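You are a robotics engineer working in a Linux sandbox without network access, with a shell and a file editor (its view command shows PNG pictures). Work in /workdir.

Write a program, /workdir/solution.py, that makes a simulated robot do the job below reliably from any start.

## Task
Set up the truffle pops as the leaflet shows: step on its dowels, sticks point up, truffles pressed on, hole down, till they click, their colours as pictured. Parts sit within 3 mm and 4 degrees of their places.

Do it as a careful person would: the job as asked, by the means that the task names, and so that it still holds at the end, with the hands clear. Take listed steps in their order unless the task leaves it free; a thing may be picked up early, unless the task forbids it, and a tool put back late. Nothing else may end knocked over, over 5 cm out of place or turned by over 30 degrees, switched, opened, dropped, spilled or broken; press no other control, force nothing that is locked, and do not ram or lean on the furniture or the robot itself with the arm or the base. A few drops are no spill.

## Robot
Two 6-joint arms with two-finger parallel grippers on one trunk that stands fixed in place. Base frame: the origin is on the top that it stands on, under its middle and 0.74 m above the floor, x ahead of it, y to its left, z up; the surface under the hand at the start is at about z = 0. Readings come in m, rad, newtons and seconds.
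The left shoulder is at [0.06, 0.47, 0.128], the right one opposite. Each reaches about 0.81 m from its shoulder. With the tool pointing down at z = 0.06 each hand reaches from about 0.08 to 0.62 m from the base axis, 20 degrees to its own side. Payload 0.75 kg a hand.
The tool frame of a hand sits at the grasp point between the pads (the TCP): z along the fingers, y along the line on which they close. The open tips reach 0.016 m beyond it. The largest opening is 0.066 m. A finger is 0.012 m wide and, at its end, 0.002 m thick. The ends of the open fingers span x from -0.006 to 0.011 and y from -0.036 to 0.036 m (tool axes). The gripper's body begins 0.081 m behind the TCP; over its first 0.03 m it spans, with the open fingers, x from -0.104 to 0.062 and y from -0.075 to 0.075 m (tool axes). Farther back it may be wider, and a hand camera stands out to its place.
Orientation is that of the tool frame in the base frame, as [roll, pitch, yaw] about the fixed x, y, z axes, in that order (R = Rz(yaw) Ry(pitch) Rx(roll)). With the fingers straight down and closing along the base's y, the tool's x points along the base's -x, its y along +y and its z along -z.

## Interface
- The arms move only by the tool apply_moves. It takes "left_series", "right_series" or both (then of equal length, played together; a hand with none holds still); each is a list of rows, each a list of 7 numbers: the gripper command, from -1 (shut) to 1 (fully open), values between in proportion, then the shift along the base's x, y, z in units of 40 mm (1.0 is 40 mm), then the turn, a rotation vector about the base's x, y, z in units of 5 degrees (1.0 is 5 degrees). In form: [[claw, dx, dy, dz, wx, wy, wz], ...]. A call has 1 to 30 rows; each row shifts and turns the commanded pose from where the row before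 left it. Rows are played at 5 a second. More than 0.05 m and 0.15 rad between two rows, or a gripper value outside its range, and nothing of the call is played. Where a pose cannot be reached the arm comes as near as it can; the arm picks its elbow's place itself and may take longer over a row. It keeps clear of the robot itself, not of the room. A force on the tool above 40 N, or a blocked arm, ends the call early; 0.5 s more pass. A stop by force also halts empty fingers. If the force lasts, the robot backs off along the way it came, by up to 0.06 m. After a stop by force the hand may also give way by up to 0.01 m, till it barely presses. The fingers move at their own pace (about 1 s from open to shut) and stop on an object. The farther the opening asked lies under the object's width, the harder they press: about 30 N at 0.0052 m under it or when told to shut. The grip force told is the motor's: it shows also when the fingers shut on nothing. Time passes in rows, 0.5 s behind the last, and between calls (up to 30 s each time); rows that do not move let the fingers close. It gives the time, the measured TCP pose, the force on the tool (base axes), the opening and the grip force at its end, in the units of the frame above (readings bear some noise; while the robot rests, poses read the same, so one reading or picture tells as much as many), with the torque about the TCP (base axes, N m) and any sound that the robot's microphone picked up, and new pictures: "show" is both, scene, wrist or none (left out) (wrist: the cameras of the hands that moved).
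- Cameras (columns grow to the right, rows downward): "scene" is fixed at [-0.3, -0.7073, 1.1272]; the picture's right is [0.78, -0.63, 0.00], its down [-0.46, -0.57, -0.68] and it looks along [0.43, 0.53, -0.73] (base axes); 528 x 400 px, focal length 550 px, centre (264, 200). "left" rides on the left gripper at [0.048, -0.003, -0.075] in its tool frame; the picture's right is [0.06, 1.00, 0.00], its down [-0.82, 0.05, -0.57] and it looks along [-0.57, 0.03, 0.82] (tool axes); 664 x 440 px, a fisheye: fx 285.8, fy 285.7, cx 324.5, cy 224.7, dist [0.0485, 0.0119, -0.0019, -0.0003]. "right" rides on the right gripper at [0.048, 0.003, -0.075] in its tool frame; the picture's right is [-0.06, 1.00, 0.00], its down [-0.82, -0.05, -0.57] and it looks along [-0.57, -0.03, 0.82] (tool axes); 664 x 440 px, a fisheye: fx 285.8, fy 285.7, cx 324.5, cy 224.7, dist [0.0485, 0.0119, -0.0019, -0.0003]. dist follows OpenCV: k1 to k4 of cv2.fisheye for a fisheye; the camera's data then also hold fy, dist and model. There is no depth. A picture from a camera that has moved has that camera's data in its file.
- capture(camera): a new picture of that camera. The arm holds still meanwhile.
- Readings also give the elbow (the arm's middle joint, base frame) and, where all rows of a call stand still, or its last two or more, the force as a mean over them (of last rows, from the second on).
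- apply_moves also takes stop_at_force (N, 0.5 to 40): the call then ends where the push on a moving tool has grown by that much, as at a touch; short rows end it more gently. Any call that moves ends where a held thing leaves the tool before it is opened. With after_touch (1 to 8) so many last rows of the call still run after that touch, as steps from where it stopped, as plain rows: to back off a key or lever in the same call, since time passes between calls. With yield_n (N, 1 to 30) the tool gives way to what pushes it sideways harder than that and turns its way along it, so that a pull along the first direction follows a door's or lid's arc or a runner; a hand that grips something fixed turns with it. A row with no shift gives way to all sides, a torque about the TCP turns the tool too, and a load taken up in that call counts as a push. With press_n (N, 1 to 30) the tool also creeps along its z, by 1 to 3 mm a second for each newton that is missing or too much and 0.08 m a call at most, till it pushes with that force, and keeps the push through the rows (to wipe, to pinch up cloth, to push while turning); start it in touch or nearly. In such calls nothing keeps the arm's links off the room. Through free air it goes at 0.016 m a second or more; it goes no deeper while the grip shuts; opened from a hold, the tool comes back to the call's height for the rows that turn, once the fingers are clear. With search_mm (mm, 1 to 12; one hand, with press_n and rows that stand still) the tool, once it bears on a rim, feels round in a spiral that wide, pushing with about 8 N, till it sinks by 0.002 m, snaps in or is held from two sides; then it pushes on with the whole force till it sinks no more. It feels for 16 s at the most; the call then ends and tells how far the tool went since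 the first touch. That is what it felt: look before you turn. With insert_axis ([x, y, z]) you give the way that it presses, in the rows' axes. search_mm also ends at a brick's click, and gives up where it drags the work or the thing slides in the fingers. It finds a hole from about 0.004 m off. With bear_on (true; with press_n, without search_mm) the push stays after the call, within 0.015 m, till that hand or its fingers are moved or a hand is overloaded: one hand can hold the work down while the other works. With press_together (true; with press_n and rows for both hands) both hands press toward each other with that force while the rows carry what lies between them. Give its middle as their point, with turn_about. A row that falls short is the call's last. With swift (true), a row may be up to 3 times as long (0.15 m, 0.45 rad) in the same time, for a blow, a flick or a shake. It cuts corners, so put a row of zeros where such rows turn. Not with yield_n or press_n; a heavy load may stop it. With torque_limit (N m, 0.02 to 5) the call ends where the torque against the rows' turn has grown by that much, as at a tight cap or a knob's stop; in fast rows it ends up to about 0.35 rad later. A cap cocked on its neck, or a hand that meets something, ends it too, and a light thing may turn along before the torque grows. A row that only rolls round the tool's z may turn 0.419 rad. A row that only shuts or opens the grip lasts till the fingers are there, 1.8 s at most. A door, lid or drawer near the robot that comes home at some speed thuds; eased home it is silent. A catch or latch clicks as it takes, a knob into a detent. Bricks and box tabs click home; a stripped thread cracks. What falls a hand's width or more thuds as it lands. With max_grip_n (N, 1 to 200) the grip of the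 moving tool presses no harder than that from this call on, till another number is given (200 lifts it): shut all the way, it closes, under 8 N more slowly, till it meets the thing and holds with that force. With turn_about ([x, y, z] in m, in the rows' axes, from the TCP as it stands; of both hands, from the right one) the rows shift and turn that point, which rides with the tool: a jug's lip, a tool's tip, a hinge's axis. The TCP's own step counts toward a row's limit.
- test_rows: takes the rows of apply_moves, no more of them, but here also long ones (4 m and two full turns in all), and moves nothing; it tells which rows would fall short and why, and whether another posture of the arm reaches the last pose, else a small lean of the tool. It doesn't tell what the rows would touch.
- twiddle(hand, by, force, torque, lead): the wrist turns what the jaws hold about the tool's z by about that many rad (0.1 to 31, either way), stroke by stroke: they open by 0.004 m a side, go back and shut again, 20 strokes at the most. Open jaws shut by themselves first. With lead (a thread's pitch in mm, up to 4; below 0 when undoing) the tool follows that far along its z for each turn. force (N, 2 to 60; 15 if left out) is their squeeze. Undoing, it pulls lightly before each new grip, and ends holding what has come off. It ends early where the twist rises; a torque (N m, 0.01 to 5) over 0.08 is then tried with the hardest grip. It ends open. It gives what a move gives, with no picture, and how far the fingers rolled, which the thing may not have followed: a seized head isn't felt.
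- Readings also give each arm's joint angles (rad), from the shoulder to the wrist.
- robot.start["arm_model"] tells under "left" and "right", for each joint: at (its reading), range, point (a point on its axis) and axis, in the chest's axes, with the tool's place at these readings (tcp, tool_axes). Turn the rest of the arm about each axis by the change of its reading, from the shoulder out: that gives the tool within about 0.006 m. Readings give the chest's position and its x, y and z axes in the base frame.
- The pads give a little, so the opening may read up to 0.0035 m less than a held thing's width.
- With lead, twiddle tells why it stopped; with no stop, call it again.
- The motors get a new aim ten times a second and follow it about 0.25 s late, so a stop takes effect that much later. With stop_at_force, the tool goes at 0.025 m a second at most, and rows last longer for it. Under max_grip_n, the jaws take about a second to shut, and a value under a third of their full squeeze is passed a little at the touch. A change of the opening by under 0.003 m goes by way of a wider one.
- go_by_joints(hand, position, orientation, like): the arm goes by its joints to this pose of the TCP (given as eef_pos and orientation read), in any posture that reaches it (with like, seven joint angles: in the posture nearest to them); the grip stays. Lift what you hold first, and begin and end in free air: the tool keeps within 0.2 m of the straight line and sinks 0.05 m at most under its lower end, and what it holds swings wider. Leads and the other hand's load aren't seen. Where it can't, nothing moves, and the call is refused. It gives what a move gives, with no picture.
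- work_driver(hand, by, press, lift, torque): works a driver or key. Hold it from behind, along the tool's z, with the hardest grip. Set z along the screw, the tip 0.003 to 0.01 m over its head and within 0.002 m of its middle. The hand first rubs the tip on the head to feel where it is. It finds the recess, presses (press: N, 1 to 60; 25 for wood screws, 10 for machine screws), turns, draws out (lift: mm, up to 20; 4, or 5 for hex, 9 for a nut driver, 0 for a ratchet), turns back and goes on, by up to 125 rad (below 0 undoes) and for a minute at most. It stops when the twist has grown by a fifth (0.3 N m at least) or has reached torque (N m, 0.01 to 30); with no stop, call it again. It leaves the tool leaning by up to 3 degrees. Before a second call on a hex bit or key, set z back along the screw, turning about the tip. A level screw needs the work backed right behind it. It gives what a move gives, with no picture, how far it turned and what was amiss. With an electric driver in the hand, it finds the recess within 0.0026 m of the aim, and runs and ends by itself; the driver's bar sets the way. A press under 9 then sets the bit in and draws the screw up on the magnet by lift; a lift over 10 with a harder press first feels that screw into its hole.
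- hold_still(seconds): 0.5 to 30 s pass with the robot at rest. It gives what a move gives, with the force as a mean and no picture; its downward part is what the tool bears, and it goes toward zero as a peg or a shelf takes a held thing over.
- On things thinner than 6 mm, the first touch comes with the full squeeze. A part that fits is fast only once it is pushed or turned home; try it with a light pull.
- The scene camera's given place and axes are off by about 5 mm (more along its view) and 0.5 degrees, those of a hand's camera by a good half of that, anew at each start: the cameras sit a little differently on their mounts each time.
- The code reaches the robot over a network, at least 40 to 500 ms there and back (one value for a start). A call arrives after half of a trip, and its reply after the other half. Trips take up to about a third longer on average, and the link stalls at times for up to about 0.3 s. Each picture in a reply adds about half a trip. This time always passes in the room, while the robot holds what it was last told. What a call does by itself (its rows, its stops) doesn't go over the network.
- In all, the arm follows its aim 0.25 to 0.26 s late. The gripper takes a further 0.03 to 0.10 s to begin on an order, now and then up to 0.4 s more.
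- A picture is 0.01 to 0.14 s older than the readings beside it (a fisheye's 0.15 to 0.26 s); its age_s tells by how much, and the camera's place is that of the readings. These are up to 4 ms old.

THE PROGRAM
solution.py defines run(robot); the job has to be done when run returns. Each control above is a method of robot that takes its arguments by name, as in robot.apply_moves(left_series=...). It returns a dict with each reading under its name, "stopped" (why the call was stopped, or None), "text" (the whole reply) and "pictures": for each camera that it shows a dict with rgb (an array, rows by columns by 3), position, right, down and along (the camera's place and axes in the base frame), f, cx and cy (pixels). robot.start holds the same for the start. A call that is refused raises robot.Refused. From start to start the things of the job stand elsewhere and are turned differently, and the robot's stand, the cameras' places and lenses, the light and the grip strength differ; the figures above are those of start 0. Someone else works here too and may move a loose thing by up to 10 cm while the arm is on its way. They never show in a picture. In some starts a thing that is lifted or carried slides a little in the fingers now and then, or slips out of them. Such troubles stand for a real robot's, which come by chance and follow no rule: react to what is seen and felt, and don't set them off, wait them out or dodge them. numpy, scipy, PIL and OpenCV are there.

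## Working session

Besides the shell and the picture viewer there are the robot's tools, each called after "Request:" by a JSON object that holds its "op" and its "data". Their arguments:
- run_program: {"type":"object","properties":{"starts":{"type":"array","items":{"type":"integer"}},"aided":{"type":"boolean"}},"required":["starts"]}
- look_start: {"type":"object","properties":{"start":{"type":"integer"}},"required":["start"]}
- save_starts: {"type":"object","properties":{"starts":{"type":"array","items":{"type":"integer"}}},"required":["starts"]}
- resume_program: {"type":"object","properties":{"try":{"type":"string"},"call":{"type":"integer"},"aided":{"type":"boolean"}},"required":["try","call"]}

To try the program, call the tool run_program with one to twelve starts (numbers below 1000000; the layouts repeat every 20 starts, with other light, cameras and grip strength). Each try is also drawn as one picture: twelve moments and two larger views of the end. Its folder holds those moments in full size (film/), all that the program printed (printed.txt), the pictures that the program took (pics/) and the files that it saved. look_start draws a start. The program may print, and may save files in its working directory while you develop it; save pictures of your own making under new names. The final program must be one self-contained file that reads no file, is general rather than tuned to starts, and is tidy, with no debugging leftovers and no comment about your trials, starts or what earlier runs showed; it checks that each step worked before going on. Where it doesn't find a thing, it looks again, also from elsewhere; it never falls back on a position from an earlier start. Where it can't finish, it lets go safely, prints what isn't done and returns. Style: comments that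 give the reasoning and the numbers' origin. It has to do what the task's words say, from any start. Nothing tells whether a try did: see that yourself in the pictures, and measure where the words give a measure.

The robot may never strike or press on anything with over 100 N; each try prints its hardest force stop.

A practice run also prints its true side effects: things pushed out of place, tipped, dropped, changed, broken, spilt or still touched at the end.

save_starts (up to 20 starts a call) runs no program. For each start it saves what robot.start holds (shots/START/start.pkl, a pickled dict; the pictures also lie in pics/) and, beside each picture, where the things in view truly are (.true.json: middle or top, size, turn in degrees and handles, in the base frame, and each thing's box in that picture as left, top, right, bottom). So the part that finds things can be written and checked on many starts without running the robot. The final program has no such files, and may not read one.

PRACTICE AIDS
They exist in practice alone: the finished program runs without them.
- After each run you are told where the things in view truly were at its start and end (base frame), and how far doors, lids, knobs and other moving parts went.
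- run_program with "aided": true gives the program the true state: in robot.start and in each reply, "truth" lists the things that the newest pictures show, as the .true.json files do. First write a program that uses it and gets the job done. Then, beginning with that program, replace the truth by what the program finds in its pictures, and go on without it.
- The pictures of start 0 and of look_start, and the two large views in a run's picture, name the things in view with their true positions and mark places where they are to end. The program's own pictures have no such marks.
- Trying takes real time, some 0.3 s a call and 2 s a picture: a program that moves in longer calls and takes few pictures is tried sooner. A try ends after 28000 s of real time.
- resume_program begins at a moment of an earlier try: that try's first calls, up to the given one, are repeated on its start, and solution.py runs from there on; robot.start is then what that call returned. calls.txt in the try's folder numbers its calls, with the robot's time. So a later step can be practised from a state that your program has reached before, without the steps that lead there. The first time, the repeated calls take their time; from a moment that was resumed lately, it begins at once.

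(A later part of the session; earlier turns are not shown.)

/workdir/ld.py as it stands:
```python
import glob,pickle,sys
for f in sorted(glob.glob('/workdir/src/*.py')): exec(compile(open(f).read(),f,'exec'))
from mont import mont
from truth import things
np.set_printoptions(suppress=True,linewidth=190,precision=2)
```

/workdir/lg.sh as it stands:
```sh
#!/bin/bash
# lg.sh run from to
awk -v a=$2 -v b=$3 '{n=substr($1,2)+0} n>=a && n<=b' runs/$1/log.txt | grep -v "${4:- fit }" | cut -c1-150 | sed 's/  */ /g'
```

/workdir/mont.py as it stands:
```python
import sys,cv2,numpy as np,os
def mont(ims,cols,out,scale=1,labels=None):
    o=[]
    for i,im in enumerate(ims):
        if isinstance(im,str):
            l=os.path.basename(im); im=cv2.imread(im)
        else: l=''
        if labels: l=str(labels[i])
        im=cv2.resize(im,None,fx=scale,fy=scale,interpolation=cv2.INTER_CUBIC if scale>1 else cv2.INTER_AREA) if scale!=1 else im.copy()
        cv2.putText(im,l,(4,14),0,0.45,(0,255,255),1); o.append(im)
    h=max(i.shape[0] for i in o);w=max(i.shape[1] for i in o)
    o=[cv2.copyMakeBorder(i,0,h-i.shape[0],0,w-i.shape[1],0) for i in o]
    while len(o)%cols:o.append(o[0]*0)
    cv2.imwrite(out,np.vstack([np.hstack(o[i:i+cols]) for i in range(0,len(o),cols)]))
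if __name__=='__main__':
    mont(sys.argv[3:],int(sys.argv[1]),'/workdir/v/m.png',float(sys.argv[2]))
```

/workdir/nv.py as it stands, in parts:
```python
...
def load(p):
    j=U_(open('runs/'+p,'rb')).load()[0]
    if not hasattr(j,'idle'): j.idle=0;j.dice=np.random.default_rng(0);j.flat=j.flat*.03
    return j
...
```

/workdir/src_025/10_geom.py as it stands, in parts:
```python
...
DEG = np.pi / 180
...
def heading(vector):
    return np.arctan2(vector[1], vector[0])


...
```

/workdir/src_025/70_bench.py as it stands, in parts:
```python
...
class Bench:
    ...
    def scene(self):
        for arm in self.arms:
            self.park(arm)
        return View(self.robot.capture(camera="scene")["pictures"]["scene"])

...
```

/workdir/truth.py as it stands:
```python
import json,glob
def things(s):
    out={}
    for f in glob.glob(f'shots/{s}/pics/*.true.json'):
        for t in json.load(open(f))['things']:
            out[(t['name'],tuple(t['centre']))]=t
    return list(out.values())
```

Request:
{"op": "run_program", "data": {"starts": [112,113,114,115,116,117,118,119,121,122,124,125]}}

```text
start 112: the program ran to its end; ended at 996 s after 397 calls; force stops 0; side effects: none; picture: runs/025_start112/film.png
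truly, at the start (base frame, m): pop stand middle [0.218, -0.004, 0.034], turned 65.0 degrees; upper step middle [0.377, -0.009, 0.029], turned -106.0 degrees; pop stick middle [0.347, 0.271, 0.07], turned -90.0 degrees; pop stick middle [0.347, 0.229, 0.07], turned -90.0 degrees; pop stick middle [0.347, 0.187, 0.07], turned -90.0 degrees; pop stick middle [0.347, 0.145, 0.07], turned -90.0 degrees; pop stick middle [0.397, 0.27, 0.07], turned -90.0 degrees; pop stick middle [0.397, 0.228, 0.07], turned -90.0 degrees; pop stick middle [0.397, 0.186, 0.07], turned -90.0 degrees; pop stick middle [0.397, 0.144, 0.07], turned -90.0 degrees; raspberry truffle middle [0.471, -0.329, 0.029], turned -171.0 degrees; cocoa truffle middle [0.203, -0.181, 0.029], turned 69.0 degrees; almond truffle middle [0.332, -0.348, 0.033], turned 159.0 degrees; raspberry truffle middle [0.233, -0.261, 0.029], turned 27.0 degrees; almond truffle middle [0.439, -0.476, 0.015], turned 178.0 degrees; raspberry truffle middle [0.342, -0.488, 0.015], turned 113.0 degrees
truly, at the end (base frame, m): pop stand middle [0.218, -0.004, 0.034], turned 66.0 degrees; upper step middle [0.191, 0.009, 0.055], turned -114.0 degrees; pop stick middle [0.178, -0.016, 0.102], turned -110.0 degrees; pop stick middle [0.209, -0.088, 0.072], turned -175.0 degrees; pop stick middle [0.231, -0.039, 0.072], turned -143.0 degrees; pop stick middle [0.253, 0.008, 0.072], turned -70.0 degrees; pop stick middle [0.276, 0.058, 0.072], turned -98.0 degrees; raspberry truffle middle [0.274, 0.057, 0.121], turned -74.0 degrees; cocoa truffle middle [0.229, -0.038, 0.121], turned 150.0 degrees; almond truffle middle [0.22, 0.083, 0.151], turned -124.0 degrees; raspberry truffle middle [0.175, -0.016, 0.151], turned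 66.0 degrees; almond truffle middle [0.251, 0.008, 0.121], turned 19.0 degrees; raspberry truffle middle [0.208, -0.087, 0.121], turned -76.0 degrees; cocoa truffle middle [0.198, 0.033, 0.151], turned 105.0 degrees; almond truffle middle [0.154, -0.064, 0.151], turned -75.0 degrees; chilling tray middle [0.374, -0.301, 0.02], turned -90.0 degrees
The truffle pops are set up.

start 113: the program ran to its end; ended at 1260 s after 512 calls; force stops 0; side effects: none; picture: runs/025_start113/film.png
truly, at the start (base frame, m): pop stand middle [0.21, 0.04, 0.033], turned 136.0 degrees; upper step middle [0.464, 0.047, 0.029], turned -115.0 degrees; pop stick middle [0.357, 0.356, 0.07], turned -90.0 degrees; pop stick middle [0.357, 0.314, 0.07], turned -90.0 degrees; pop stick middle [0.357, 0.272, 0.07], turned -90.0 degrees; pop stick middle [0.357, 0.23, 0.07], turned -90.0 degrees; pop stick middle [0.407, 0.356, 0.07], turned -90.0 degrees; pop stick middle [0.407, 0.314, 0.07], turned -90.0 degrees; pop stick middle [0.407, 0.272, 0.07], turned -90.0 degrees; pop stick middle [0.407, 0.23, 0.07], turned -90.0 degrees; raspberry truffle middle [0.356, -0.217, 0.033], turned -58.0 degrees; cocoa truffle middle [0.259, -0.289, 0.029], turned 164.0 degrees; almond truffle middle [0.492, -0.264, 0.029], turned 17.0 degrees; raspberry truffle middle [0.299, -0.128, 0.029], turned -107.0 degrees; almond truffle middle [0.437, -0.272, 0.033], turned -54.0 degrees; raspberry truffle middle [0.498, -0.176, 0.029], turned 112.0 degrees
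truly, at the end (base frame, m): pop stand middle [0.21, 0.04, 0.033], turned 136.0 degrees; upper step middle [0.189, 0.019, 0.053], turned -44.0 degrees; pop stick middle [0.245, -0.036, 0.102], turned -164.0 degrees; pop stick middle [0.205, 0.001, 0.101], turned -108.0 degrees; pop stick middle [0.166, 0.038, 0.099], turned -110.0 degrees; pop stick middle [0.127, 0.076, 0.098], turned -126.0 degrees; pop stick middle [0.168, 0.117, 0.07], turned 144.0 degrees; pop stick middle [0.246, 0.042, 0.072], turned -104.0 degrees; pop stick middle [0.285, 0.004, 0.073], turned -74.0 degrees; raspberry truffle middle [0.282, 0.003, 0.123], turned -88.0 degrees; cocoa truffle middle [0.162, 0.038, 0.149], turned 178.0 degrees; almond truffle middle [0.123, 0.077, 0.148], turned 98.0 degrees; raspberry truffle middle [0.201, 0.001, 0.15], turned 13.0 degrees; almond truffle middle [0.242, -0.034, 0.151], turned 54.0 degrees; raspberry truffle middle [0.164, 0.118, 0.119], turned 61.0 degrees; cocoa truffle middle [0.242, 0.043, 0.121], turned 57.0 degrees
The truffle pops are set up.

start 114: the program ran to its end; ended at 935 s after 376 calls; force stops 0; side effects: none; picture: runs/025_start114/film.png
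truly, at the start (base frame, m): pop stand middle [0.289, -0.031, 0.034], turned -89.0 degrees; upper step middle [0.429, -0.028, 0.029], turned -89.0 degrees; pop stick middle [0.343, 0.273, 0.07], turned -89.0 degrees; pop stick middle [0.344, 0.231, 0.07], turned -89.0 degrees; pop stick middle [0.345, 0.189, 0.07], turned -89.0 degrees; pop stick middle [0.346, 0.147, 0.07], turned -89.0 degrees; pop stick middle [0.393, 0.274, 0.07], turned -89.0 degrees; pop stick middle [0.394, 0.232, 0.07], turned -89.0 degrees; pop stick middle [0.395, 0.19, 0.07], turned -89.0 degrees; pop stick middle [0.396, 0.148, 0.07], turned -89.0 degrees; raspberry truffle middle [0.413, -0.359, 0.033], turned 112.0 degrees; cocoa truffle middle [0.483, -0.197, 0.029], turned 74.0 degrees; almond truffle middle [0.462, -0.475, 0.015], turned -107.0 degrees; raspberry truffle middle [0.273, -0.407, 0.029], turned 174.0 degrees; almond truffle middle [0.485, -0.011, 0.029], turned -158.0 degrees; raspberry truffle middle [0.387, -0.487, 0.015], turned -122.0 degrees
truly, at the end (base frame, m): pop stand middle [0.289, -0.031, 0.034], turned -89.0 degrees; upper step middle [0.319, -0.03, 0.055], turned -89.0 degrees; pop stick middle [0.319, -0.112, 0.102], turned -84.0 degrees; pop stick middle [0.321, -0.057, 0.102], turned -119.0 degrees; pop stick middle [0.32, -0.004, 0.102], turned -103.0 degrees; pop stick middle [0.318, 0.052, 0.102], turned -104.0 degrees; pop stick middle [0.261, -0.112, 0.072], turned -134.0 degrees; pop stick middle [0.26, -0.058, 0.072], turned -103.0 degrees; pop stick middle [0.259, -0.004, 0.072], turned -104.0 degrees; pop stick middle [0.259, 0.051, 0.072], turned -58.0 degrees; raspberry truffle middle [0.322, -0.004, 0.151], turned 159.0 degrees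; cocoa truffle middle [0.323, -0.057, 0.151], turned 105.0 degrees; almond truffle middle [0.258, -0.056, 0.121], turned 13.0 degrees; raspberry truffle middle [0.258, 0.053, 0.121], turned 146.0 degrees; almond truffle middle [0.32, 0.053, 0.151], turned -111.0 degrees; raspberry truffle middle [0.259, -0.111, 0.121], turned -29.0 degrees
The truffle pops are set up.

start 115: the program ran to its end; ended at 1177 s after 448 calls; force stops 0; side effects: none; picture: runs/025_start115/film.png
truly, at the start (base frame, m): pop stand middle [0.21, 0.027, 0.034], turned 27.0 degrees; upper step middle [0.383, 0.034, 0.029], turned -91.0 degrees; pop stick middle [0.306, 0.338, 0.07], turned -91.0 degrees; pop stick middle [0.305, 0.296, 0.07], turned -91.0 degrees; pop stick middle [0.305, 0.254, 0.07], turned -91.0 degrees; pop stick middle [0.304, 0.212, 0.07], turned -91.0 degrees; pop stick middle [0.356, 0.337, 0.07], turned -91.0 degrees; pop stick middle [0.355, 0.295, 0.07], turned -91.0 degrees; pop stick middle [0.355, 0.253, 0.07], turned -91.0 degrees; pop stick middle [0.354, 0.211, 0.07], turned -91.0 degrees; raspberry truffle middle [0.421, -0.131, 0.029], turned 38.0 degrees; cocoa truffle middle [0.318, -0.202, 0.033], turned -132.0 degrees; almond truffle middle [0.434, -0.204, 0.029], turned -47.0 degrees; raspberry truffle middle [0.161, -0.104, 0.029], turned -169.0 degrees; almond truffle middle [0.207, -0.187, 0.03], turned 136.0 degrees; raspberry truffle middle [0.239, -0.298, 0.029], turned -82.0 degrees
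truly, at the end (base frame, m): pop stand middle [0.209, 0.027, 0.034], turned 27.0 degrees; upper step middle [0.196, 0.053, 0.055], turned -153.0 degrees; pop stick middle [0.123, 0.018, 0.102], turned -153.0 degrees; pop stick middle [0.171, 0.042, 0.102], turned -114.0 degrees; pop stick middle [0.219, 0.066, 0.102], turned -91.0 degrees; pop stick middle [0.267, 0.09, 0.102], turned -108.0 degrees; pop stick middle [0.293, 0.039, 0.072], turned -124.0 degrees; pop stick middle [0.245, 0.014, 0.072], turned -81.0 degrees; pop stick middle [0.197, -0.01, 0.072], turned -93.0 degrees; pop stick middle [0.151, -0.036, 0.072], turned -91.0 degrees; raspberry truffle middle [0.291, 0.039, 0.121], turned 126.0 degrees; cocoa truffle middle [0.217, 0.067, 0.151], turned -120.0 degrees; almond truffle middle [0.122, 0.02, 0.151], turned -33.0 degrees; raspberry truffle middle [0.169, 0.044, 0.151], turned 112.0 degrees; almond truffle middle [0.265, 0.091, 0.151], turned 81.0 degrees; raspberry truffle middle [0.151, -0.035, 0.121], turned 172.0 degrees
Setback: the cocoa truffle isn't where it was.
The truffle pops are set up.

start 116: the program ran to its end; ended at 1261 s after 476 calls; force stops 0; side effects: none; picture: runs/025_start116/film.png
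truly, at the start (base frame, m): pop stand middle [0.272, 0.116, 0.034], turned -47.0 degrees; upper step middle [0.424, 0.092, 0.029], turned -91.0 degrees; pop stick middle [0.348, 0.396, 0.07], turned -91.0 degrees; pop stick middle [0.347, 0.354, 0.07], turned -91.0 degrees; pop stick middle [0.347, 0.312, 0.07], turned -91.0 degrees; pop stick middle [0.346, 0.27, 0.07], turned -91.0 degrees; pop stick middle [0.398, 0.395, 0.07], turned -91.0 degrees; pop stick middle [0.397, 0.353, 0.07], turned -91.0 degrees; pop stick middle [0.397, 0.311, 0.07], turned -91.0 degrees; pop stick middle [0.396, 0.269, 0.07], turned -91.0 degrees; raspberry truffle middle [0.286, -0.051, 0.029], turned 104.0 degrees; cocoa truffle middle [0.26, -0.226, 0.029], turned 60.0 degrees; almond truffle middle [0.491, -0.252, 0.029], turned -73.0 degrees; raspberry truffle middle [0.242, -0.107, 0.029], turned 79.0 degrees; almond truffle middle [0.332, -0.188, 0.033], turned 133.0 degrees; raspberry truffle middle [0.266, -0.308, 0.029], turned -179.0 degrees
truly, at the end (base frame, m): pop stand middle [0.272, 0.116, 0.034], turned -47.0 degrees; upper step middle [0.293, 0.136, 0.055], turned -47.0 degrees; pop stick middle [0.238, 0.193, 0.102], turned -78.0 degrees; pop stick middle [0.306, 0.038, 0.072], turned -125.0 degrees; pop stick middle [0.232, 0.118, 0.072], turned -122.0 degrees; pop stick middle [0.267, 0.078, 0.072], turned -76.0 degrees; pop stick middle [0.197, 0.155, 0.072], turned -123.0 degrees; pop stick middle [0.35, 0.075, 0.102], turned -68.0 degrees; raspberry truffle middle [0.272, 0.153, 0.151], turned 72.0 degrees; cocoa truffle middle [0.309, 0.113, 0.151], turned 103.0 degrees; almond truffle middle [0.352, 0.074, 0.151], turned 9.0 degrees; raspberry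 truffle middle [0.199, 0.155, 0.121], turned 166.0 degrees; almond truffle middle [0.238, 0.191, 0.151], turned -140.0 degrees; raspberry truffle middle [0.307, 0.04, 0.121], turned 180.0 degrees; cocoa truffle middle [0.232, 0.12, 0.121], turned 166.0 degrees; almond truffle middle [0.266, 0.079, 0.121], turned 91.0 degrees
The truffle pops are set up.

start 117: the program ran to its end; ended at 1352 s after 520 calls; force stops 0; side effects: none; picture: runs/025_start117/film.png
truly, at the start (base frame, m): pop stand middle [0.216, 0.113, 0.034], turned -68.0 degrees; upper step middle [0.479, 0.195, 0.029], turned 93.0 degrees; pop stick middle [0.359, 0.363, 0.07], turned -90.0 degrees; pop stick middle [0.359, 0.321, 0.07], turned -90.0 degrees; pop stick middle [0.359, 0.279, 0.07], turned -90.0 degrees; pop stick middle [0.359, 0.237, 0.07], turned -90.0 degrees; pop stick middle [0.409, 0.363, 0.07], turned -90.0 degrees; pop stick middle [0.409, 0.321, 0.07], turned -90.0 degrees; pop stick middle [0.409, 0.279, 0.07], turned -90.0 degrees; pop stick middle [0.409, 0.237, 0.07], turned -90.0 degrees; raspberry truffle middle [0.344, -0.178, 0.033], turned -107.0 degrees; cocoa truffle middle [0.243, -0.056, 0.029], turned -26.0 degrees; almond truffle middle [0.449, -0.487, 0.016], turned 53.0 degrees; raspberry truffle middle [0.422, -0.032, 0.029], turned -107.0 degrees; almond truffle middle [0.483, -0.132, 0.029], turned -74.0 degrees; raspberry truffle middle [0.393, -0.248, 0.033], turned 178.0 degrees
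truly, at the end (base frame, m): pop stand middle [0.216, 0.113, 0.034], turned -68.0 degrees; upper step middle [0.243, 0.124, 0.055], turned 112.0 degrees; pop stick middle [0.215, 0.199, 0.102], turned -134.0 degrees; pop stick middle [0.221, 0.028, 0.072], turned -112.0 degrees; pop stick middle [0.199, 0.079, 0.072], turned -113.0 degrees; pop stick middle [0.18, 0.126, 0.072], turned -99.0 degrees; pop stick middle [0.161, 0.177, 0.072], turned -140.0 degrees; pop stick middle [0.274, 0.051, 0.102], turned -84.0 degrees; raspberry truffle middle [0.163, 0.176, 0.121], turned 22.0 degrees; cocoa truffle middle [0.181, 0.124, 0.121], turned -48.0 degrees; almond truffle middle [0.198, 0.081, 0.121], turned -22.0 degrees; raspberry truffle middle [0.235, 0.145, 0.151], turned -115.0 degrees; almond truffle middle [0.217, 0.199, 0.151], turned 50.0 degrees; raspberry truffle middle [0.222, 0.03, 0.121], turned -146.0 degrees; cocoa truffle middle [0.254, 0.095, 0.151], turned 132.0 degrees; almond truffle middle [0.275, 0.053, 0.151], turned -116.0 degrees
Setback: stopped in row 6 (left hand): the held thing left the tool; the commanded pose is now the measured one.
The step has slipped out of the left hand.
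The truffle pops are set up.

start 118: the program ran to its end; ended at 1088 s after 395 calls; force stops 0; side effects: none; picture: runs/025_start118/film.png
truly, at the start (base frame, m): pop stand middle [0.227, -0.036, 0.034], turned -62.0 degrees; upper step middle [0.492, -0.044, 0.029], turned 93.0 degrees; pop stick middle [0.35, 0.273, 0.07], turned -90.0 degrees; pop stick middle [0.35, 0.231, 0.07], turned -90.0 degrees; pop stick middle [0.35, 0.189, 0.07], turned -90.0 degrees; pop stick middle [0.35, 0.147, 0.07], turned -90.0 degrees; pop stick middle [0.4, 0.273, 0.07], turned -90.0 degrees; pop stick middle [0.4, 0.231, 0.07], turned -90.0 degrees; pop stick middle [0.4, 0.189, 0.07], turned -90.0 degrees; pop stick middle [0.4, 0.147, 0.07], turned -90.0 degrees; raspberry truffle middle [0.275, -0.197, 0.029], turned -130.0 degrees; cocoa truffle middle [0.466, -0.205, 0.03], turned -27.0 degrees; almond truffle middle [0.492, -0.442, 0.029], turned -47.0 degrees; raspberry truffle middle [0.397, -0.438, 0.03], turned 103.0 degrees; almond truffle middle [0.367, -0.335, 0.033], turned -15.0 degrees; raspberry truffle middle [0.226, -0.28, 0.029], turned 148.0 degrees
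truly, at the end (base frame, m): pop stand middle [0.227, -0.036, 0.034], turned -62.0 degrees; upper step middle [0.253, -0.022, 0.055], turned 118.0 degrees; pop stick middle [0.293, -0.093, 0.102], turned -106.0 degrees; pop stick middle [0.267, -0.046, 0.102], turned -105.0 degrees; pop stick middle [0.242, 0.002, 0.102], turned -105.0 degrees; pop stick middle [0.217, 0.05, 0.102], turned -104.0 degrees; pop stick middle [0.24, -0.12, 0.072], turned -137.0 degrees; pop stick middle [0.215, -0.072, 0.072], turned -123.0 degrees; pop stick middle [0.191, -0.026, 0.072], turned -105.0 degrees; pop stick middle [0.162, 0.023, 0.072], turned -122.0 degrees; raspberry truffle middle [0.244, 0.003, 0.151], turned -26.0 degrees; cocoa truffle middle [0.193, -0.026, 0.121], turned 45.0 degrees; almond truffle middle [0.216, -0.069, 0.121], turned -3.0 degrees; raspberry truffle middle [0.241, -0.119, 0.121], turned 85.0 degrees; almond truffle middle [0.219, 0.051, 0.151], turned 29.0 degrees; raspberry truffle middle [0.16, 0.024, 0.121], turned 132.0 degrees
The truffle pops are set up.

start 119: the program ran to its end; ended at 627 s after 224 calls; force stops 16, the hardest at 42 N; side effects: none; picture: runs/025_start119/film.png
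truly, at the start (base frame, m): pop stand middle [0.212, -0.045, 0.034], turned -122.0 degrees; upper step middle [0.437, -0.042, 0.029], turned -90.0 degrees; pop stick middle [0.355, 0.261, 0.07], turned -90.0 degrees; pop stick middle [0.356, 0.219, 0.07], turned -90.0 degrees; pop stick middle [0.356, 0.177, 0.07], turned -90.0 degrees; pop stick middle [0.356, 0.135, 0.07], turned -90.0 degrees; pop stick middle [0.405, 0.261, 0.07], turned -90.0 degrees; pop stick middle [0.406, 0.219, 0.07], turned -90.0 degrees; pop stick middle [0.406, 0.177, 0.07], turned -90.0 degrees; pop stick middle [0.406, 0.135, 0.07], turned -90.0 degrees; raspberry truffle middle [0.281, -0.355, 0.029], turned -170.0 degrees; cocoa truffle middle [0.28, -0.231, 0.029], turned -127.0 degrees; almond truffle middle [0.498, -0.134, 0.029], turned 119.0 degrees; raspberry truffle middle [0.36, -0.417, 0.033], turned -89.0 degrees; almond truffle middle [0.292, -0.417, 0.029], turned -106.0 degrees; raspberry truffle middle [0.479, -0.315, 0.029], turned 106.0 degrees
truly, at the end (base frame, m): pop stand middle [0.212, -0.045, 0.034], turned -122.0 degrees; upper step middle [0.437, -0.042, 0.029], turned -90.0 degrees; pop stick middle [0.355, 0.261, 0.07], turned -90.0 degrees; pop stick middle [0.356, 0.219, 0.07], turned -90.0 degrees; pop stick middle [0.356, 0.177, 0.07], turned -90.0 degrees; pop stick middle [0.356, 0.135, 0.07], turned -90.0 degrees; pop stick middle [0.405, 0.261, 0.07], turned -90.0 degrees; pop stick middle [0.406, 0.219, 0.07], turned -90.0 degrees; pop stick middle [0.406, 0.177, 0.07], turned -90.0 degrees; pop stick middle [0.406, 0.135, 0.07], turned -90.0 degrees; raspberry truffle middle [0.281, -0.355, 0.029], turned -170.0 degrees; cocoa truffle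 middle [0.28, -0.231, 0.029], turned -127.0 degrees; raspberry truffle middle [0.36, -0.417, 0.033], turned -89.0 degrees; almond truffle middle [0.292, -0.417, 0.029], turned -106.0 degrees; raspberry truffle middle [0.479, -0.315, 0.029], turned 106.0 degrees; cocoa truffle middle [0.382, -0.056, 0.029], turned 98.0 degrees
t 40 N (the readings are from after the stop); the commanded pose is now the measured one.
Setback: stopped in row 15 (left hand): the force on the tool passed its limit at 41 N (the readings are from after the stop); the commanded pose is now the measured one.
Setback: stopped in row 16 (left hand): the force on the tool passed its limit at 40 N (the readings are from after the stop); the commanded pose is now the measured one.
Setback: stopped in row 15 (left hand): the force on the tool passed its limit at 41 N (the readings are from after the stop); the commanded pose is now the measured one.
Setback: stopped in row 15 (left hand): the force on the tool passed its limit at 42 N (the readings are from after the stop); the commanded pose is now the measured one.
Setback: stopped in row 15 (left hand): the force on the tool passed its limit at 40 N (the readings are from after the stop); the commanded pose is now the measured one.
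Setback: stopped in row 16 (left hand): the arm was blocked (hand on something outside); the commanded pose is now the measured one.
Setback: stopped in row 16 (left hand): the force on the tool passed its limit at 40 N (the readings are from after the stop); the commanded pose is now the measured one.
Setback: stopped in row 16 (left hand): the force on the tool passed its limit at 40 N (the readings are from after the stop); the commanded pose is now the measured one.
Setback: stopped in row 16 (left hand): the arm was blocked (hand on something outside); the commanded pose is now the measured one.
Setback: stopped in row 16 (left hand): the force on the tool passed its limit at 40 N (the readings are from after the stop); the commanded pose is now the measured one.
Setback: stopped in row 15 (left hand): the force on the tool passed its limit at 41 N (the readings are from after the stop); the commanded pose is now the measured one.
Setback: stopped in row 15 (left hand): the force on the tool passed its limit at 41 N (the readings are from after the stop); the commanded pose is now the measured one.
Not done: the step isn't on its dowels; place 1 has no stick; place 2 has no stick; place 3 has no stick; place 4 has no stick; place 5 has no stick; place 6 has no stick; place 7 has no stick; place 8 has no stick; place 1 has no truffle; place 2 has no truffle; place 3 has no truffle; place 4 has no truffle; place 5 has no truffle; place 6 has no truffle; place 7 has no truffle; place 8 has no truffle; the pops aren't checked.

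start 121: the program ran to its end; ended at 1229 s after 505 calls; force stops 0; side effects: none; picture: runs/025_start121/film.png
truly, at the start (base frame, m): pop stand middle [0.199, -0.004, 0.034], turned -64.0 degrees; upper step middle [0.434, 0.062, 0.029], turned -99.0 degrees; pop stick middle [0.303, 0.301, 0.07], turned -91.0 degrees; pop stick middle [0.302, 0.259, 0.07], turned -91.0 degrees; pop stick middle [0.301, 0.217, 0.07], turned -91.0 degrees; pop stick middle [0.301, 0.175, 0.07], turned -91.0 degrees; pop stick middle [0.353, 0.301, 0.07], turned -91.0 degrees; pop stick middle [0.352, 0.259, 0.07], turned -91.0 degrees; pop stick middle [0.351, 0.217, 0.07], turned -91.0 degrees; pop stick middle [0.351, 0.175, 0.07], turned -91.0 degrees; raspberry truffle middle [0.229, -0.343, 0.029], turned -91.0 degrees; cocoa truffle middle [0.225, -0.232, 0.029], turned -146.0 degrees; almond truffle middle [0.244, -0.483, 0.016], turned -33.0 degrees; raspberry truffle middle [0.42, -0.323, 0.029], turned 4.0 degrees; almond truffle middle [0.162, -0.207, 0.029], turned -166.0 degrees; raspberry truffle middle [0.317, -0.289, 0.033], turned -78.0 degrees
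truly, at the end (base frame, m): pop stand middle [0.199, -0.004, 0.034], turned -64.0 degrees; upper step middle [0.225, 0.009, 0.055], turned -65.0 degrees; pop stick middle [0.258, -0.064, 0.102], turned -94.0 degrees; pop stick middle [0.236, -0.017, 0.102], turned -110.0 degrees; pop stick middle [0.212, 0.034, 0.102], turned -109.0 degrees; pop stick middle [0.192, 0.083, 0.102], turned -109.0 degrees; pop stick middle [0.209, -0.088, 0.072], turned -78.0 degrees; pop stick middle [0.184, -0.039, 0.072], turned -80.0 degrees; raspberry truffle middle [0.21, -0.087, 0.121], turned 175.0 degrees; cocoa truffle middle [0.162, 0.012, 0.121], turned -90.0 degrees; almond truffle middle [0.256, -0.063, 0.151], turned 39.0 degrees; raspberry truffle middle [0.134, 0.058, 0.121], turned 43.0 degrees; almond truffle middle [0.194, 0.084, 0.151], turned -96.0 degrees; raspberry truffle middle [0.21, 0.034, 0.151], turned -22.0 degrees; cocoa truffle middle [0.235, -0.019, 0.151], turned 0.0 degrees; almond truffle middle [0.183, -0.037, 0.121], turned 52.0 degrees
The truffle pops are set up.

start 122: the program ran to its end; ended at 1293 s after 535 calls; force stops 0; side effects: none; picture: runs/025_start122/film.png
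truly, at the start (base frame, m): pop stand middle [0.165, 0.086, 0.034], turned 101.0 degrees; upper step middle [0.384, 0.057, 0.029], turned -90.0 degrees; pop stick middle [0.304, 0.36, 0.07], turned -90.0 degrees; pop stick middle [0.304, 0.318, 0.07], turned -90.0 degrees; pop stick middle [0.304, 0.276, 0.07], turned -90.0 degrees; pop stick middle [0.304, 0.234, 0.07], turned -90.0 degrees; pop stick middle [0.354, 0.36, 0.07], turned -90.0 degrees; pop stick middle [0.354, 0.318, 0.07], turned -90.0 degrees; pop stick middle [0.354, 0.276, 0.07], turned -90.0 degrees; pop stick middle [0.354, 0.234, 0.07], turned -90.0 degrees; raspberry truffle middle [0.318, 0.13, 0.029], turned -83.0 degrees; cocoa truffle middle [0.471, -0.195, 0.029], turned -165.0 degrees; almond truffle middle [0.196, -0.219, 0.029], turned 51.0 degrees; raspberry truffle middle [0.297, -0.312, 0.033], turned -71.0 degrees; almond truffle middle [0.455, -0.288, 0.029], turned 159.0 degrees; raspberry truffle middle [0.201, -0.434, 0.015], turned 172.0 degrees
truly, at the end (base frame, m): pop stand middle [0.164, 0.086, 0.034], turned 101.0 degrees; upper step middle [0.136, 0.081, 0.055], turned -80.0 degrees; pop stick middle [0.12, 0.162, 0.102], turned -153.0 degrees; pop stick middle [0.129, 0.108, 0.102], turned -88.0 degrees; pop stick middle [0.207, 0.012, 0.072], turned -117.0 degrees; pop stick middle [0.196, 0.065, 0.072], turned -114.0 degrees; pop stick middle [0.186, 0.118, 0.072], turned -89.0 degrees; pop stick middle [0.148, 0.001, 0.102], turned -89.0 degrees; raspberry truffle middle [0.137, 0.056, 0.151], turned -136.0 degrees; cocoa truffle middle [0.126, 0.108, 0.151], turned -46.0 degrees; almond truffle middle [0.146, 0.002, 0.151], turned 127.0 degrees; raspberry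 truffle middle [0.205, 0.013, 0.122], turned 76.0 degrees; almond truffle middle [0.183, 0.118, 0.121], turned 53.0 degrees; raspberry truffle middle [0.175, 0.173, 0.121], turned -126.0 degrees; cocoa truffle middle [0.193, 0.065, 0.121], turned 58.0 degrees; almond truffle middle [0.119, 0.163, 0.151], turned -122.0 degrees
Setback: the raspberry truffle isn't where it was.
Setback: the raspberry truffle isn't where it was.
The truffle pops are set up.

start 124: the program ran to its end; ended at 1155 s after 450 calls; force stops 0; side effects: none; picture: runs/025_start124/film.png
truly, at the start (base frame, m): pop stand middle [0.236, 0.004, 0.034], turned -89.0 degrees; upper step middle [0.431, 0.039, 0.029], turned 96.0 degrees; pop stick middle [0.291, 0.308, 0.07], turned -89.0 degrees; pop stick middle [0.292, 0.266, 0.07], turned -89.0 degrees; pop stick middle [0.293, 0.224, 0.07], turned -89.0 degrees; pop stick middle [0.293, 0.182, 0.07], turned -89.0 degrees; pop stick middle [0.341, 0.308, 0.07], turned -89.0 degrees; pop stick middle [0.342, 0.266, 0.07], turned -89.0 degrees; pop stick middle [0.343, 0.224, 0.07], turned -89.0 degrees; pop stick middle [0.343, 0.182, 0.07], turned -89.0 degrees; raspberry truffle middle [0.21, -0.363, 0.029], turned 103.0 degrees; cocoa truffle middle [0.417, -0.369, 0.03], turned 133.0 degrees; almond truffle middle [0.282, -0.285, 0.033], turned -44.0 degrees; raspberry truffle middle [0.139, 0.01, 0.029], turned -68.0 degrees; almond truffle middle [0.382, -0.508, 0.015], turned -158.0 degrees; raspberry truffle middle [0.469, -0.244, 0.029], turned 101.0 degrees
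truly, at the end (base frame, m): pop stand middle [0.236, 0.004, 0.034], turned -89.0 degrees; upper step middle [0.265, 0.004, 0.055], turned 91.0 degrees; pop stick middle [0.268, -0.075, 0.102], turned -74.0 degrees; pop stick middle [0.267, -0.024, 0.102], turned -104.0 degrees; pop stick middle [0.263, 0.031, 0.102], turned -88.0 degrees; pop stick middle [0.261, 0.085, 0.102], turned -106.0 degrees; pop stick middle [0.207, -0.078, 0.072], turned -119.0 degrees; pop stick middle [0.207, -0.022, 0.072], turned -104.0 degrees; pop stick middle [0.208, 0.031, 0.072], turned -103.0 degrees; raspberry truffle middle [0.206, -0.078, 0.121], turned 13.0 degrees; cocoa truffle middle [0.209, 0.032, 0.121], turned -179.0 degrees; almond truffle middle [0.259, 0.085, 0.151], turned 32.0 degrees; raspberry truffle middle [0.26, 0.031, 0.151], turned -127.0 degrees; almond truffle middle [0.206, -0.02, 0.121], turned -34.0 degrees; raspberry truffle middle [0.21, 0.084, 0.121], turned 147.0 degrees; cocoa truffle middle [0.268, -0.025, 0.151], turned -25.0 degrees
The truffle pops are set up.

start 125: the program ran to its end; ended at 1494 s after 556 calls; force stops 0; side effects: none; picture: runs/025_start125/film.png
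truly, at the start (base frame, m): pop stand middle [0.227, -0.013, 0.033], turned 154.0 degrees; upper step middle [0.424, 0.002, 0.029], turned -91.0 degrees; pop stick middle [0.352, 0.307, 0.07], turned -91.0 degrees; pop stick middle [0.351, 0.265, 0.07], turned -91.0 degrees; pop stick middle [0.35, 0.223, 0.07], turned -91.0 degrees; pop stick middle [0.349, 0.181, 0.07], turned -91.0 degrees; pop stick middle [0.402, 0.305, 0.07], turned -91.0 degrees; pop stick middle [0.401, 0.263, 0.07], turned -91.0 degrees; pop stick middle [0.4, 0.221, 0.07], turned -91.0 degrees; pop stick middle [0.399, 0.179, 0.07], turned -91.0 degrees; raspberry truffle middle [0.474, -0.163, 0.029], turned 39.0 degrees; cocoa truffle middle [0.495, -0.316, 0.029], turned 113.0 degrees; almond truffle middle [0.284, -0.191, 0.03], turned 161.0 degrees; raspberry truffle middle [0.399, -0.475, 0.016], turned 75.0 degrees; almond truffle middle [0.218, -0.142, 0.029], turned -149.0 degrees; raspberry truffle middle [0.355, -0.261, 0.033], turned 142.0 degrees
truly, at the end (base frame, m): pop stand middle [0.227, -0.013, 0.033], turned 154.0 degrees; upper step middle [0.214, -0.039, 0.054], turned -26.0 degrees; pop stick middle [0.285, -0.075, 0.102], turned -152.0 degrees; pop stick middle [0.236, -0.05, 0.101], turned -115.0 degrees; pop stick middle [0.187, -0.027, 0.1], turned -103.0 degrees; pop stick middle [0.139, -0.003, 0.099], turned -132.0 degrees; pop stick middle [0.311, -0.022, 0.072], turned -116.0 degrees; pop stick middle [0.261, 0.001, 0.072], turned -101.0 degrees; pop stick middle [0.213, 0.025, 0.071], turned -102.0 degrees; raspberry truffle middle [0.233, -0.049, 0.151], turned 124.0 degrees; cocoa truffle middle [0.184, -0.026, 0.15], turned -93.0 degrees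; almond truffle middle [0.282, -0.076, 0.151], turned 165.0 degrees; raspberry truffle middle [0.309, -0.022, 0.122], turned -114.0 degrees; almond truffle middle [0.136, -0.002, 0.149], turned 166.0 degrees; raspberry truffle middle [0.162, 0.051, 0.119], turned 175.0 degrees; cocoa truffle middle [0.259, 0.0, 0.121], turned -52.0 degrees
Setback: the cocoa truffle isn't where it was.
The truffle pops are set up.
```

View /workdir/runs/025_start119/film.png

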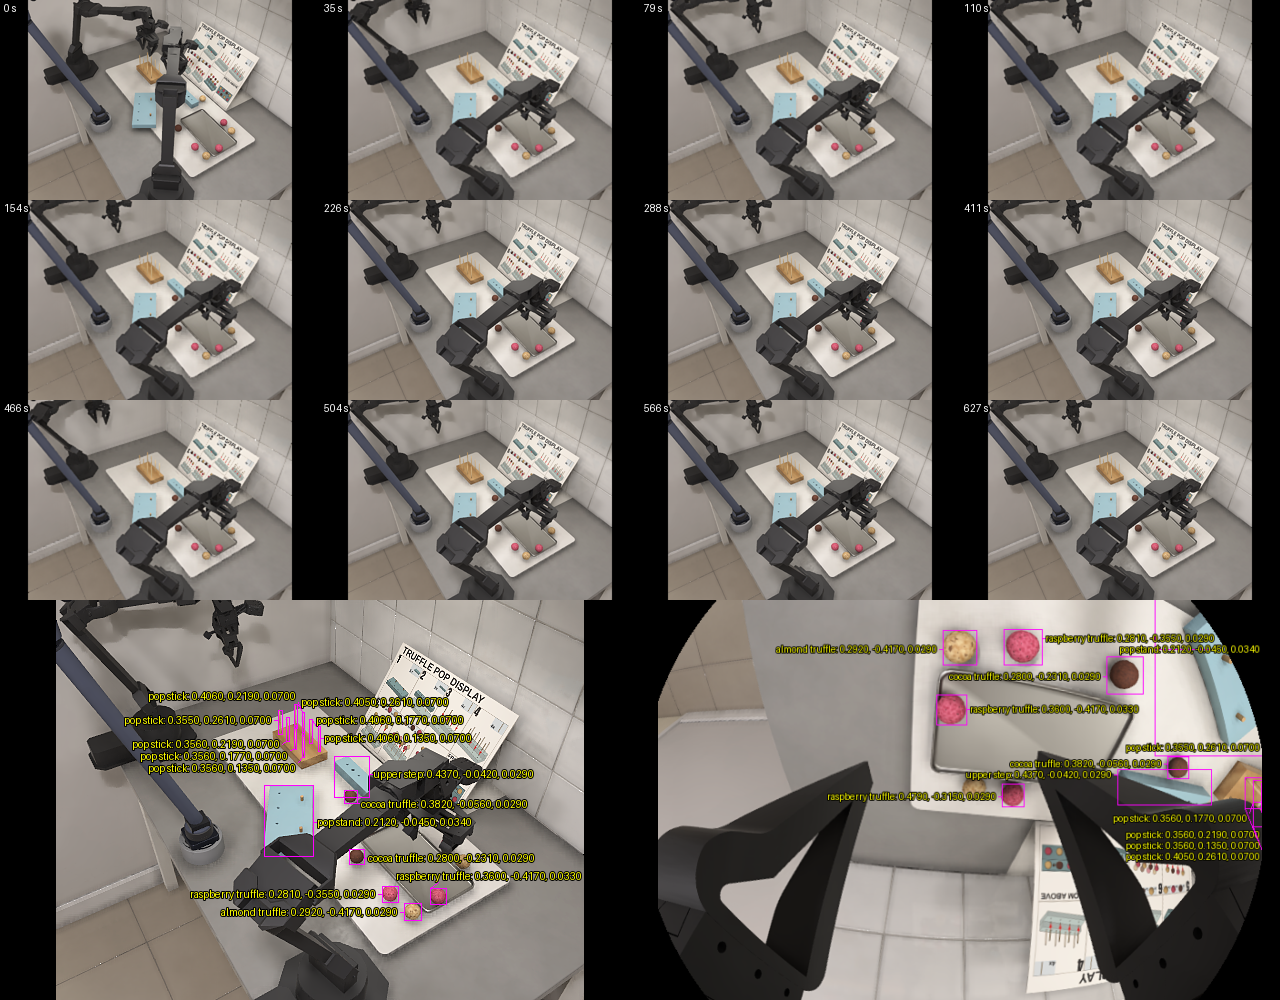

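```bash
cd /workdir; ./lg.sh 025_start119 0 34 xxx | cut -c1-170; ls runs/025_start119/im | head -14 | tr '\n' ' '; ls runs/025_start119/ck | sed 's/.pkl//' | sort -n | head -5
```

```text
[6 14] fit l holder e644 h0 s1.3 [0.5 4.4 2.9] [ 1.3 1.9 -2.5]
[6 14] fit l holder e644 h0 s1.2 [-19.5 4.4 2.9] [ 1.3 1.9 -2.5]
[6 14] fit l holder e644 h0 s2.4 [20.5 4.4 2.9] [ 1.3 1.9 -2.5]
[6 14] fit l holder e342 h0 s1.2 [-2.4 2.6 2. ] [ 1.2 1.8 -2.5]
[6 14] fit l holder e643 h0 s4.0 [45.5 4.4 2.9] [ 1.3 1.8 -2.5]
[6 14] fit l holder e644 h0 s1.2 [-19.5 4.4 2.9] [ 1.3 1.9 -2.5]
[8 23] fit r stand e760 h0 s1.1 [-1.7 -0.6 -2.5] [-2. 0.8 -0. ]
[8 23] fit r stand e761 h4 s1.1 [ 1.8 0.6 -2.4] [ 2.1 -0.7 -0. ]
[8 23] fit r stand e760 h0 s1.7 [-21.6 -0.6 -2.5] [-2. 0.9 -0. ]
[8 23] fit r stand e761 h4 s1.8 [21.8 0.6 -2.4] [ 2.1 -0.7 -0. ]
[8 23] fit r stand e760 h0 s2.0 [18.2 -0.6 -2.5] [-2. 0.7 -0. ]
[8 23] fit r stand e761 h4 s1.9 [-18.1 0.6 -2.4] [ 2.1 -0.6 -0.1]
[8 23] fit r stand e760 h0 s3.4 [-46.5 -0.6 -2.5] [-2. 1. -0.]
[8 23] fit r stand e394 h3 s1.3 [-7.2 0.5 -3.6] [ 2.1 -0.6 -0.1]
[8 23] fit r stand e760 h0 s3.6 [43.1 -0.6 -2.5] [-2. 0.6 -0.1]
[8 23] fit r stand e390 h3 s1.2 [11. 0.4 -2.3] [ 1.9 -0.9 -0. ]
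[8 23] fit r stand e761 h4 s1.1 [ 1.8 0.6 -2.4] [ 2.1 -0.7 -0. ]
[8 23] fit r stand e761 h4 s1.1 [ 1.8 0.6 -2.4] [ 2.1 -0.7 -0. ]
[10 34] >> stopped in row 16 (left hand): the force on the tool passed its limit at 40 N (the readings are from after the stop); the commanded pose
[10 34] SETBACK stopped in row 16 (left hand): the force on the tool passed its limit at 40 N (the readings are from after the stop); the commanded po
[17 44] fit l holder e629 h0 s0.5 [-1.9 1.8 -0.5] [ 0.2 0.1 -1.7]
[17 44] fit l holder e629 h0 s1.7 [-21.9 1.8 -0.5] [ 0.2 0.1 -1.7]
[17 44] fit l holder e629 h0 s1.4 [18. 1.8 -0.5] [ 0.2 0.1 -1.7]
[17 44] fit l holder e345 h0 s0.6 [-5.1 0.6 -0.6] [ 0.2 0.3 -1.8]
[17 44] fit l holder e328 h0 s0.5 [ 0.9 3.1 -0.2] [ 0.3 0.2 -1.7]
[17 44] fit l holder e629 h0 s0.5 [-1.9 1.8 -0.5] [ 0.2 0.1 -1.7]
[19 54] fit r stand e763 h4 s0.7 [1.1 0.2 0.3] [ 0.8 -0.2 -0.1]
[19 54] fit r stand e762 h0 s0.7 [-1. -0.2 0.2] [-0.8 0.3 -0.1]
[19 54] fit r stand e763 h4 s1.7 [-18.9 0.2 0.3] [ 0.8 -0.2 -0.2]
[19 54] fit r stand e763 h0 s1.7 [19. -0.2 0.2] [-0.8 0.3 -0.1]
[19 54] fit r stand e763 h4 s1.7 [21.1 0.2 0.3] [ 0.8 -0.3 -0.1]
[19 54] fit r stand e762 h0 s1.7 [-20.9 -0.2 0.2] [-0.8 0.4 -0.1]
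[19 54] fit r stand e388 h3 s0.9 [10.3 0.1 0.3] [ 0.5 -0.3 -0.1]
[19 54] fit r stand e763 h0 s3.6 [43.9 -0.2 0.2] [-0.8 0.2 -0.2]
[19 54] fit r stand e392 h3 s0.8 [-7.9 0.4 -0.3] [ 0.5 -0.3 -0.1]
[19 54] fit r stand e762 h0 s3.5 [-45.9 -0.2 0.2] [-0.8 0.5 -0.1]
[19 54] fit r stand e763 h4 s0.7 [1.1 0.2 0.3] [ 0.8 -0.2 -0.1]
[19 54] fit r stand e763 h4 s0.7 [1.1 0.2 0.3] [ 0.8 -0.2 -0.1]
[21 65] >> stopped in row 15 (left hand): the force on the tool passed its limit at 40 N (the readings are from after the stop); the commanded pose
[21 65] SETBACK stopped in row 15 (left hand): the force on the tool passed its limit at 40 N (the readings are from after the stop); the commanded po
[28 76] fit l holder e626 h0 s0.3 [-1.3 0.9 -0.2] [ 0. 0. -1.5]
[28 76] fit l holder e626 h0 s1.6 [-21.3 0.9 -0.2] [ 0. 0. -1.5]
[28 76] fit l holder e625 h0 s1.5 [18.7 0.9 -0.2] [ 0. -0. -1.5]
[28 76] fit l holder e345 h0 s0.5 [-4.1 -0.2 0.1] [-0. -0.2 -1.5]
[28 76] fit l holder e327 h0 s0.4 [ 1.8 2. -0.4] [ 0. -0.2 -1.5]
[28 76] fit l holder e626 h0 s0.3 [-1.3 0.9 -0.2] [ 0. 0. -1.5]
[30 85] fit r stand e766 h4 s0.3 [-2.2 3.1 0. ] [ 0.1 -0.1 -0.2]
[30 85] fit r stand e768 h0 s0.4 [ 2.4 -3.1 -0.1] [-0.2 0.3 -0.2]
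[30 85] fit r stand e774 h4 s1.8 [-22.2 3. 0.1] [ 0.4 -0.1 -0.2]
[30 85] fit r stand e768 h0 s1.8 [22.3 -3.1 -0.1] [-0.2 0.2 -0.2]
[30 85] fit r stand e766 h4 s1.4 [17.8 3.1 0. ] [ 0.1 -0.1 -0.2]
[30 85] fit r stand e767 h0 s1.4 [-17.6 -3.1 -0.1] [-0.2 0.3 -0.2]
[30 85] fit r stand e389 h3 s0.8 [7. 2.8 0.2] [ 0.6 -0.2 -0.2]
[30 85] fit r stand e768 h0 s3.8 [47.3 -3.1 -0.1] [-0.2 0.2 -0.2]
[30 85] fit r stand e774 h4 s3.4 [42.8 3. 0. ] [ 0.4 -0.2 -0.2]
[30 85] fit r stand e767 h0 s3.3 [-42.5 -3.1 -0.1] [-0.2 0.4 -0.2]
[30 85] fit r stand e774 h4 s1.8 [-22.2 3. 0.1] [ 0.4 -0.1 -0.2]
[30 85] fit r stand e774 h4 s1.8 [-22.2 3. 0.1] [ 0.4 -0.1 -0.2]
[32 96] >> stopped in row 15 (left hand): the force on the tool passed its limit at 42 N (the readings are from after the stop); the commanded pose
[32 96] SETBACK stopped in row 15 (left hand): the force on the tool passed its limit at 42 N (the readings are from after the stop); the commanded po
0002_left.jpg 0004_right.jpg 0005_scene.jpg 0006_left.jpg 0008_right.jpg 0014_left.jpg 0015_right.jpg 0016_scene.jpg 0017_left.jpg 0019_right.jpg 0025_left.jpg 0026_right.jpg 0027_scene.jpg 0028_left.jpg 0
10
12
21
23
```

```bash
cd /workdir && cat nv.py | head -30; python3 - <<'EOF'
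from nv import *
job=load('025_start119/ck/10.pkl') if 'load' in globals() else None
job=job[0] if isinstance(job,tuple) else job
for k,v in job.blocks.items(): print(k,v[:3,3],heading(v[:3,0])/DEG)
print(job.arms[0].tool)
EOF
ls runs/025_start119/pics | head; python3 mont.py 1 2 runs/025_start119/im/0005_scene.jpg
```

```text
from ld import *
def notes(run):
    f=open(f'runs/{run}/notes.pkl','rb');N=[]
    try:
        while 1:N.append(pickle.load(f))
    except EOFError:pass
    for n in N:n['run']=run
    return N
def V(n):
    s=int(n['run'].split('start')[1]);cam=n['id'].split('_')[1]
    p=dict(n.get('lens') or pickle.load(open(f'shots/{s}/start.pkl','rb'))['pictures'][cam]);p['rgb']=cv2.imread(f"runs/{n['run']}/im/{n['id']}.jpg")[...,::-1]
    v=View(p,n.get('cast'));v.frame=n['frame'];return v
def crop(v,c,r=50,k=4,marks=(),im=None):
    im=v.raw[...,::-1] if im is None else im
    M=np.array([[k,0,k*(r-c[0])],[0,k,k*(r-c[1])]],float);o=cv2.warpAffine(np.ascontiguousarray(im),M,(int(2*r*k),int(2*r*k)),flags=cv2.INTER_CUBIC)
    for p,col in marks:
        for q in np.reshape(p,(-1,2)):cv2.circle(o,tuple((M@np.r_[q,1]).round().astype(int).tolist()),1,col,-1)
    return o
class U_(pickle.Unpickler):
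    def persistent_load(s, i): return None if i in('robot','none') else G[i[1:]]
import ld;G=ld.__dict__;G['say']=print;G['mm']=mm=lambda v:(np.asarray(v)*1000).round(1);G['note']=G['tr']=G['tl']=lambda *a,**k:None
def load(p):
    j=U_(open('runs/'+p,'rb')).load()[0]
    if not hasattr(j,'idle'): j.idle=0;j.dice=np.random.default_rng(0);j.flat=j.flat*.03
    return j
def draw(v,frame,shape,k=2,im=None,col=(0,0,255)):
    if im is None: im=cv2.resize(v.raw[...,::-1],None,fx=k,fy=k,interpolation=cv2.INTER_CUBIC)
    ol,h=shape(inv(frame)[:3,3]);P=[s[0]+t*(s[1]-s[0]) for S in ol.values() for s in S for t in np.linspace(0,1,int(norm(s[1]-s[0])/.004)+2)]+list(h)
    for p in v.project(carry(frame,P)):cv2.circle(im,(int(round(p[0]*k+(k-1)/2)),int(round(p[1]*k+(k-1)/2))),1,col,-1)
    return im
stand [ 0.21 -0.05  0.04] -120.07531534537871
step [-0.02  0.54  0.04] 92.0
holder [0.38 0.2  0.04] 90.18699944704393
[[-0.85 -0.51  0.12  0.26]
 [-0.51  0.86 -0.01  0.54]
 [-0.09 -0.07 -0.99  0.23]
 [ 0.    0.    0.    1.  ]]
000_left.json
000_left.png
000_right.json
000_right.png
000_scene.json
000_scene.png
002_left.json
002_left.png
005_right.json
005_right.png
```

View /workdir/v/m.png

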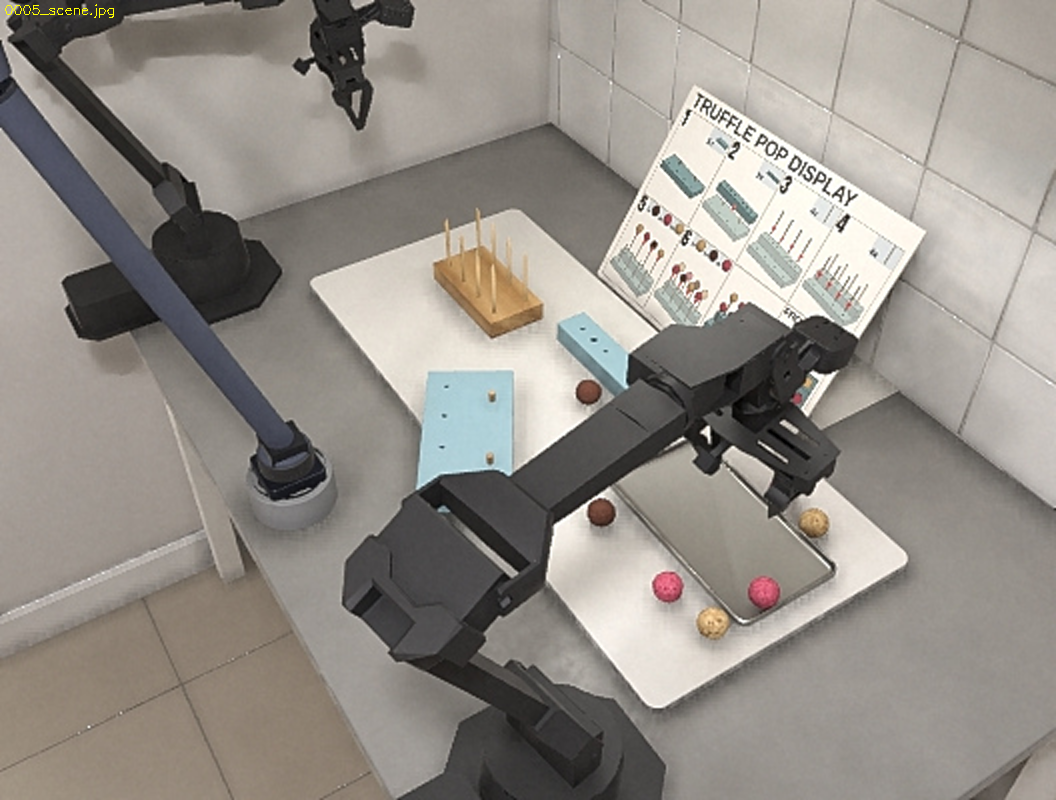

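```bash
cd /workdir && ls shots | wc -l; cat ld.py; python3 - <<'EOF'
from nv import *
import glob,json
print(json.load(open('runs/025_start119/pics/000_scene.json')))
print(sorted(glob.glob('runs/025_start119/pics/*scene.png'))[:3])
print(str(json.load(open(glob.glob('shots/0/pics/*scene.true.json')[0])))[:500])
print(len(glob.glob('runs/*/pics/000_scene.png')))
EOF
du -sh runs; df -h . | tail -1
```

```text
20
import glob,pickle,sys
for f in sorted(glob.glob('/workdir/src/*.py')): exec(compile(open(f).read(),f,'exec'))
from mont import mont
from truth import things
np.set_printoptions(suppress=True,linewidth=190,precision=2)
{'position': [-0.2285, -0.8945, 0.9733], 'right': [0.846, -0.5332, 0.0], 'down': [-0.3612, -0.5732, -0.7355], 'along': [0.3921, 0.6222, -0.6775], 'f': 549.5, 'cx': 264.0, 'cy': 200.0, 'age_s': 0.117}
['runs/025_start119/pics/000_scene.png', 'runs/025_start119/pics/006_scene.png', 'runs/025_start119/pics/021_scene.png']
{'time_s': 0.0, 'things': [{'name': 'pop stand', 'centre': [0.2, 0.093, 0.034], 'size': [0.22, 0.11, 0.04], 'yaw': -141.0, 'tilt': 0, 'foot_top_z': [0.014, 0.054], 'box': [183, 188, 246, 263]}, {'name': 'upper step', 'centre': [0.461, 0.28, 0.029], 'size': [0.22, 0.044, 0.03], 'yaw': 89.0, 'tilt': 0, 'foot_top_z': [0.014, 0.044], 'box': [223, 120, 278, 171]}, {'name': 'pop stick', 'centre': [0.309, 0.363, 0.07], 'size': [0.005, 0.005, 0.1], 'yaw': -90.0, 'tilt': 0, 'foot_top_z': [0.02, 0.12], 'b
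93
12G	runs
/dev/vda        252G   14G   69G  17% /
```

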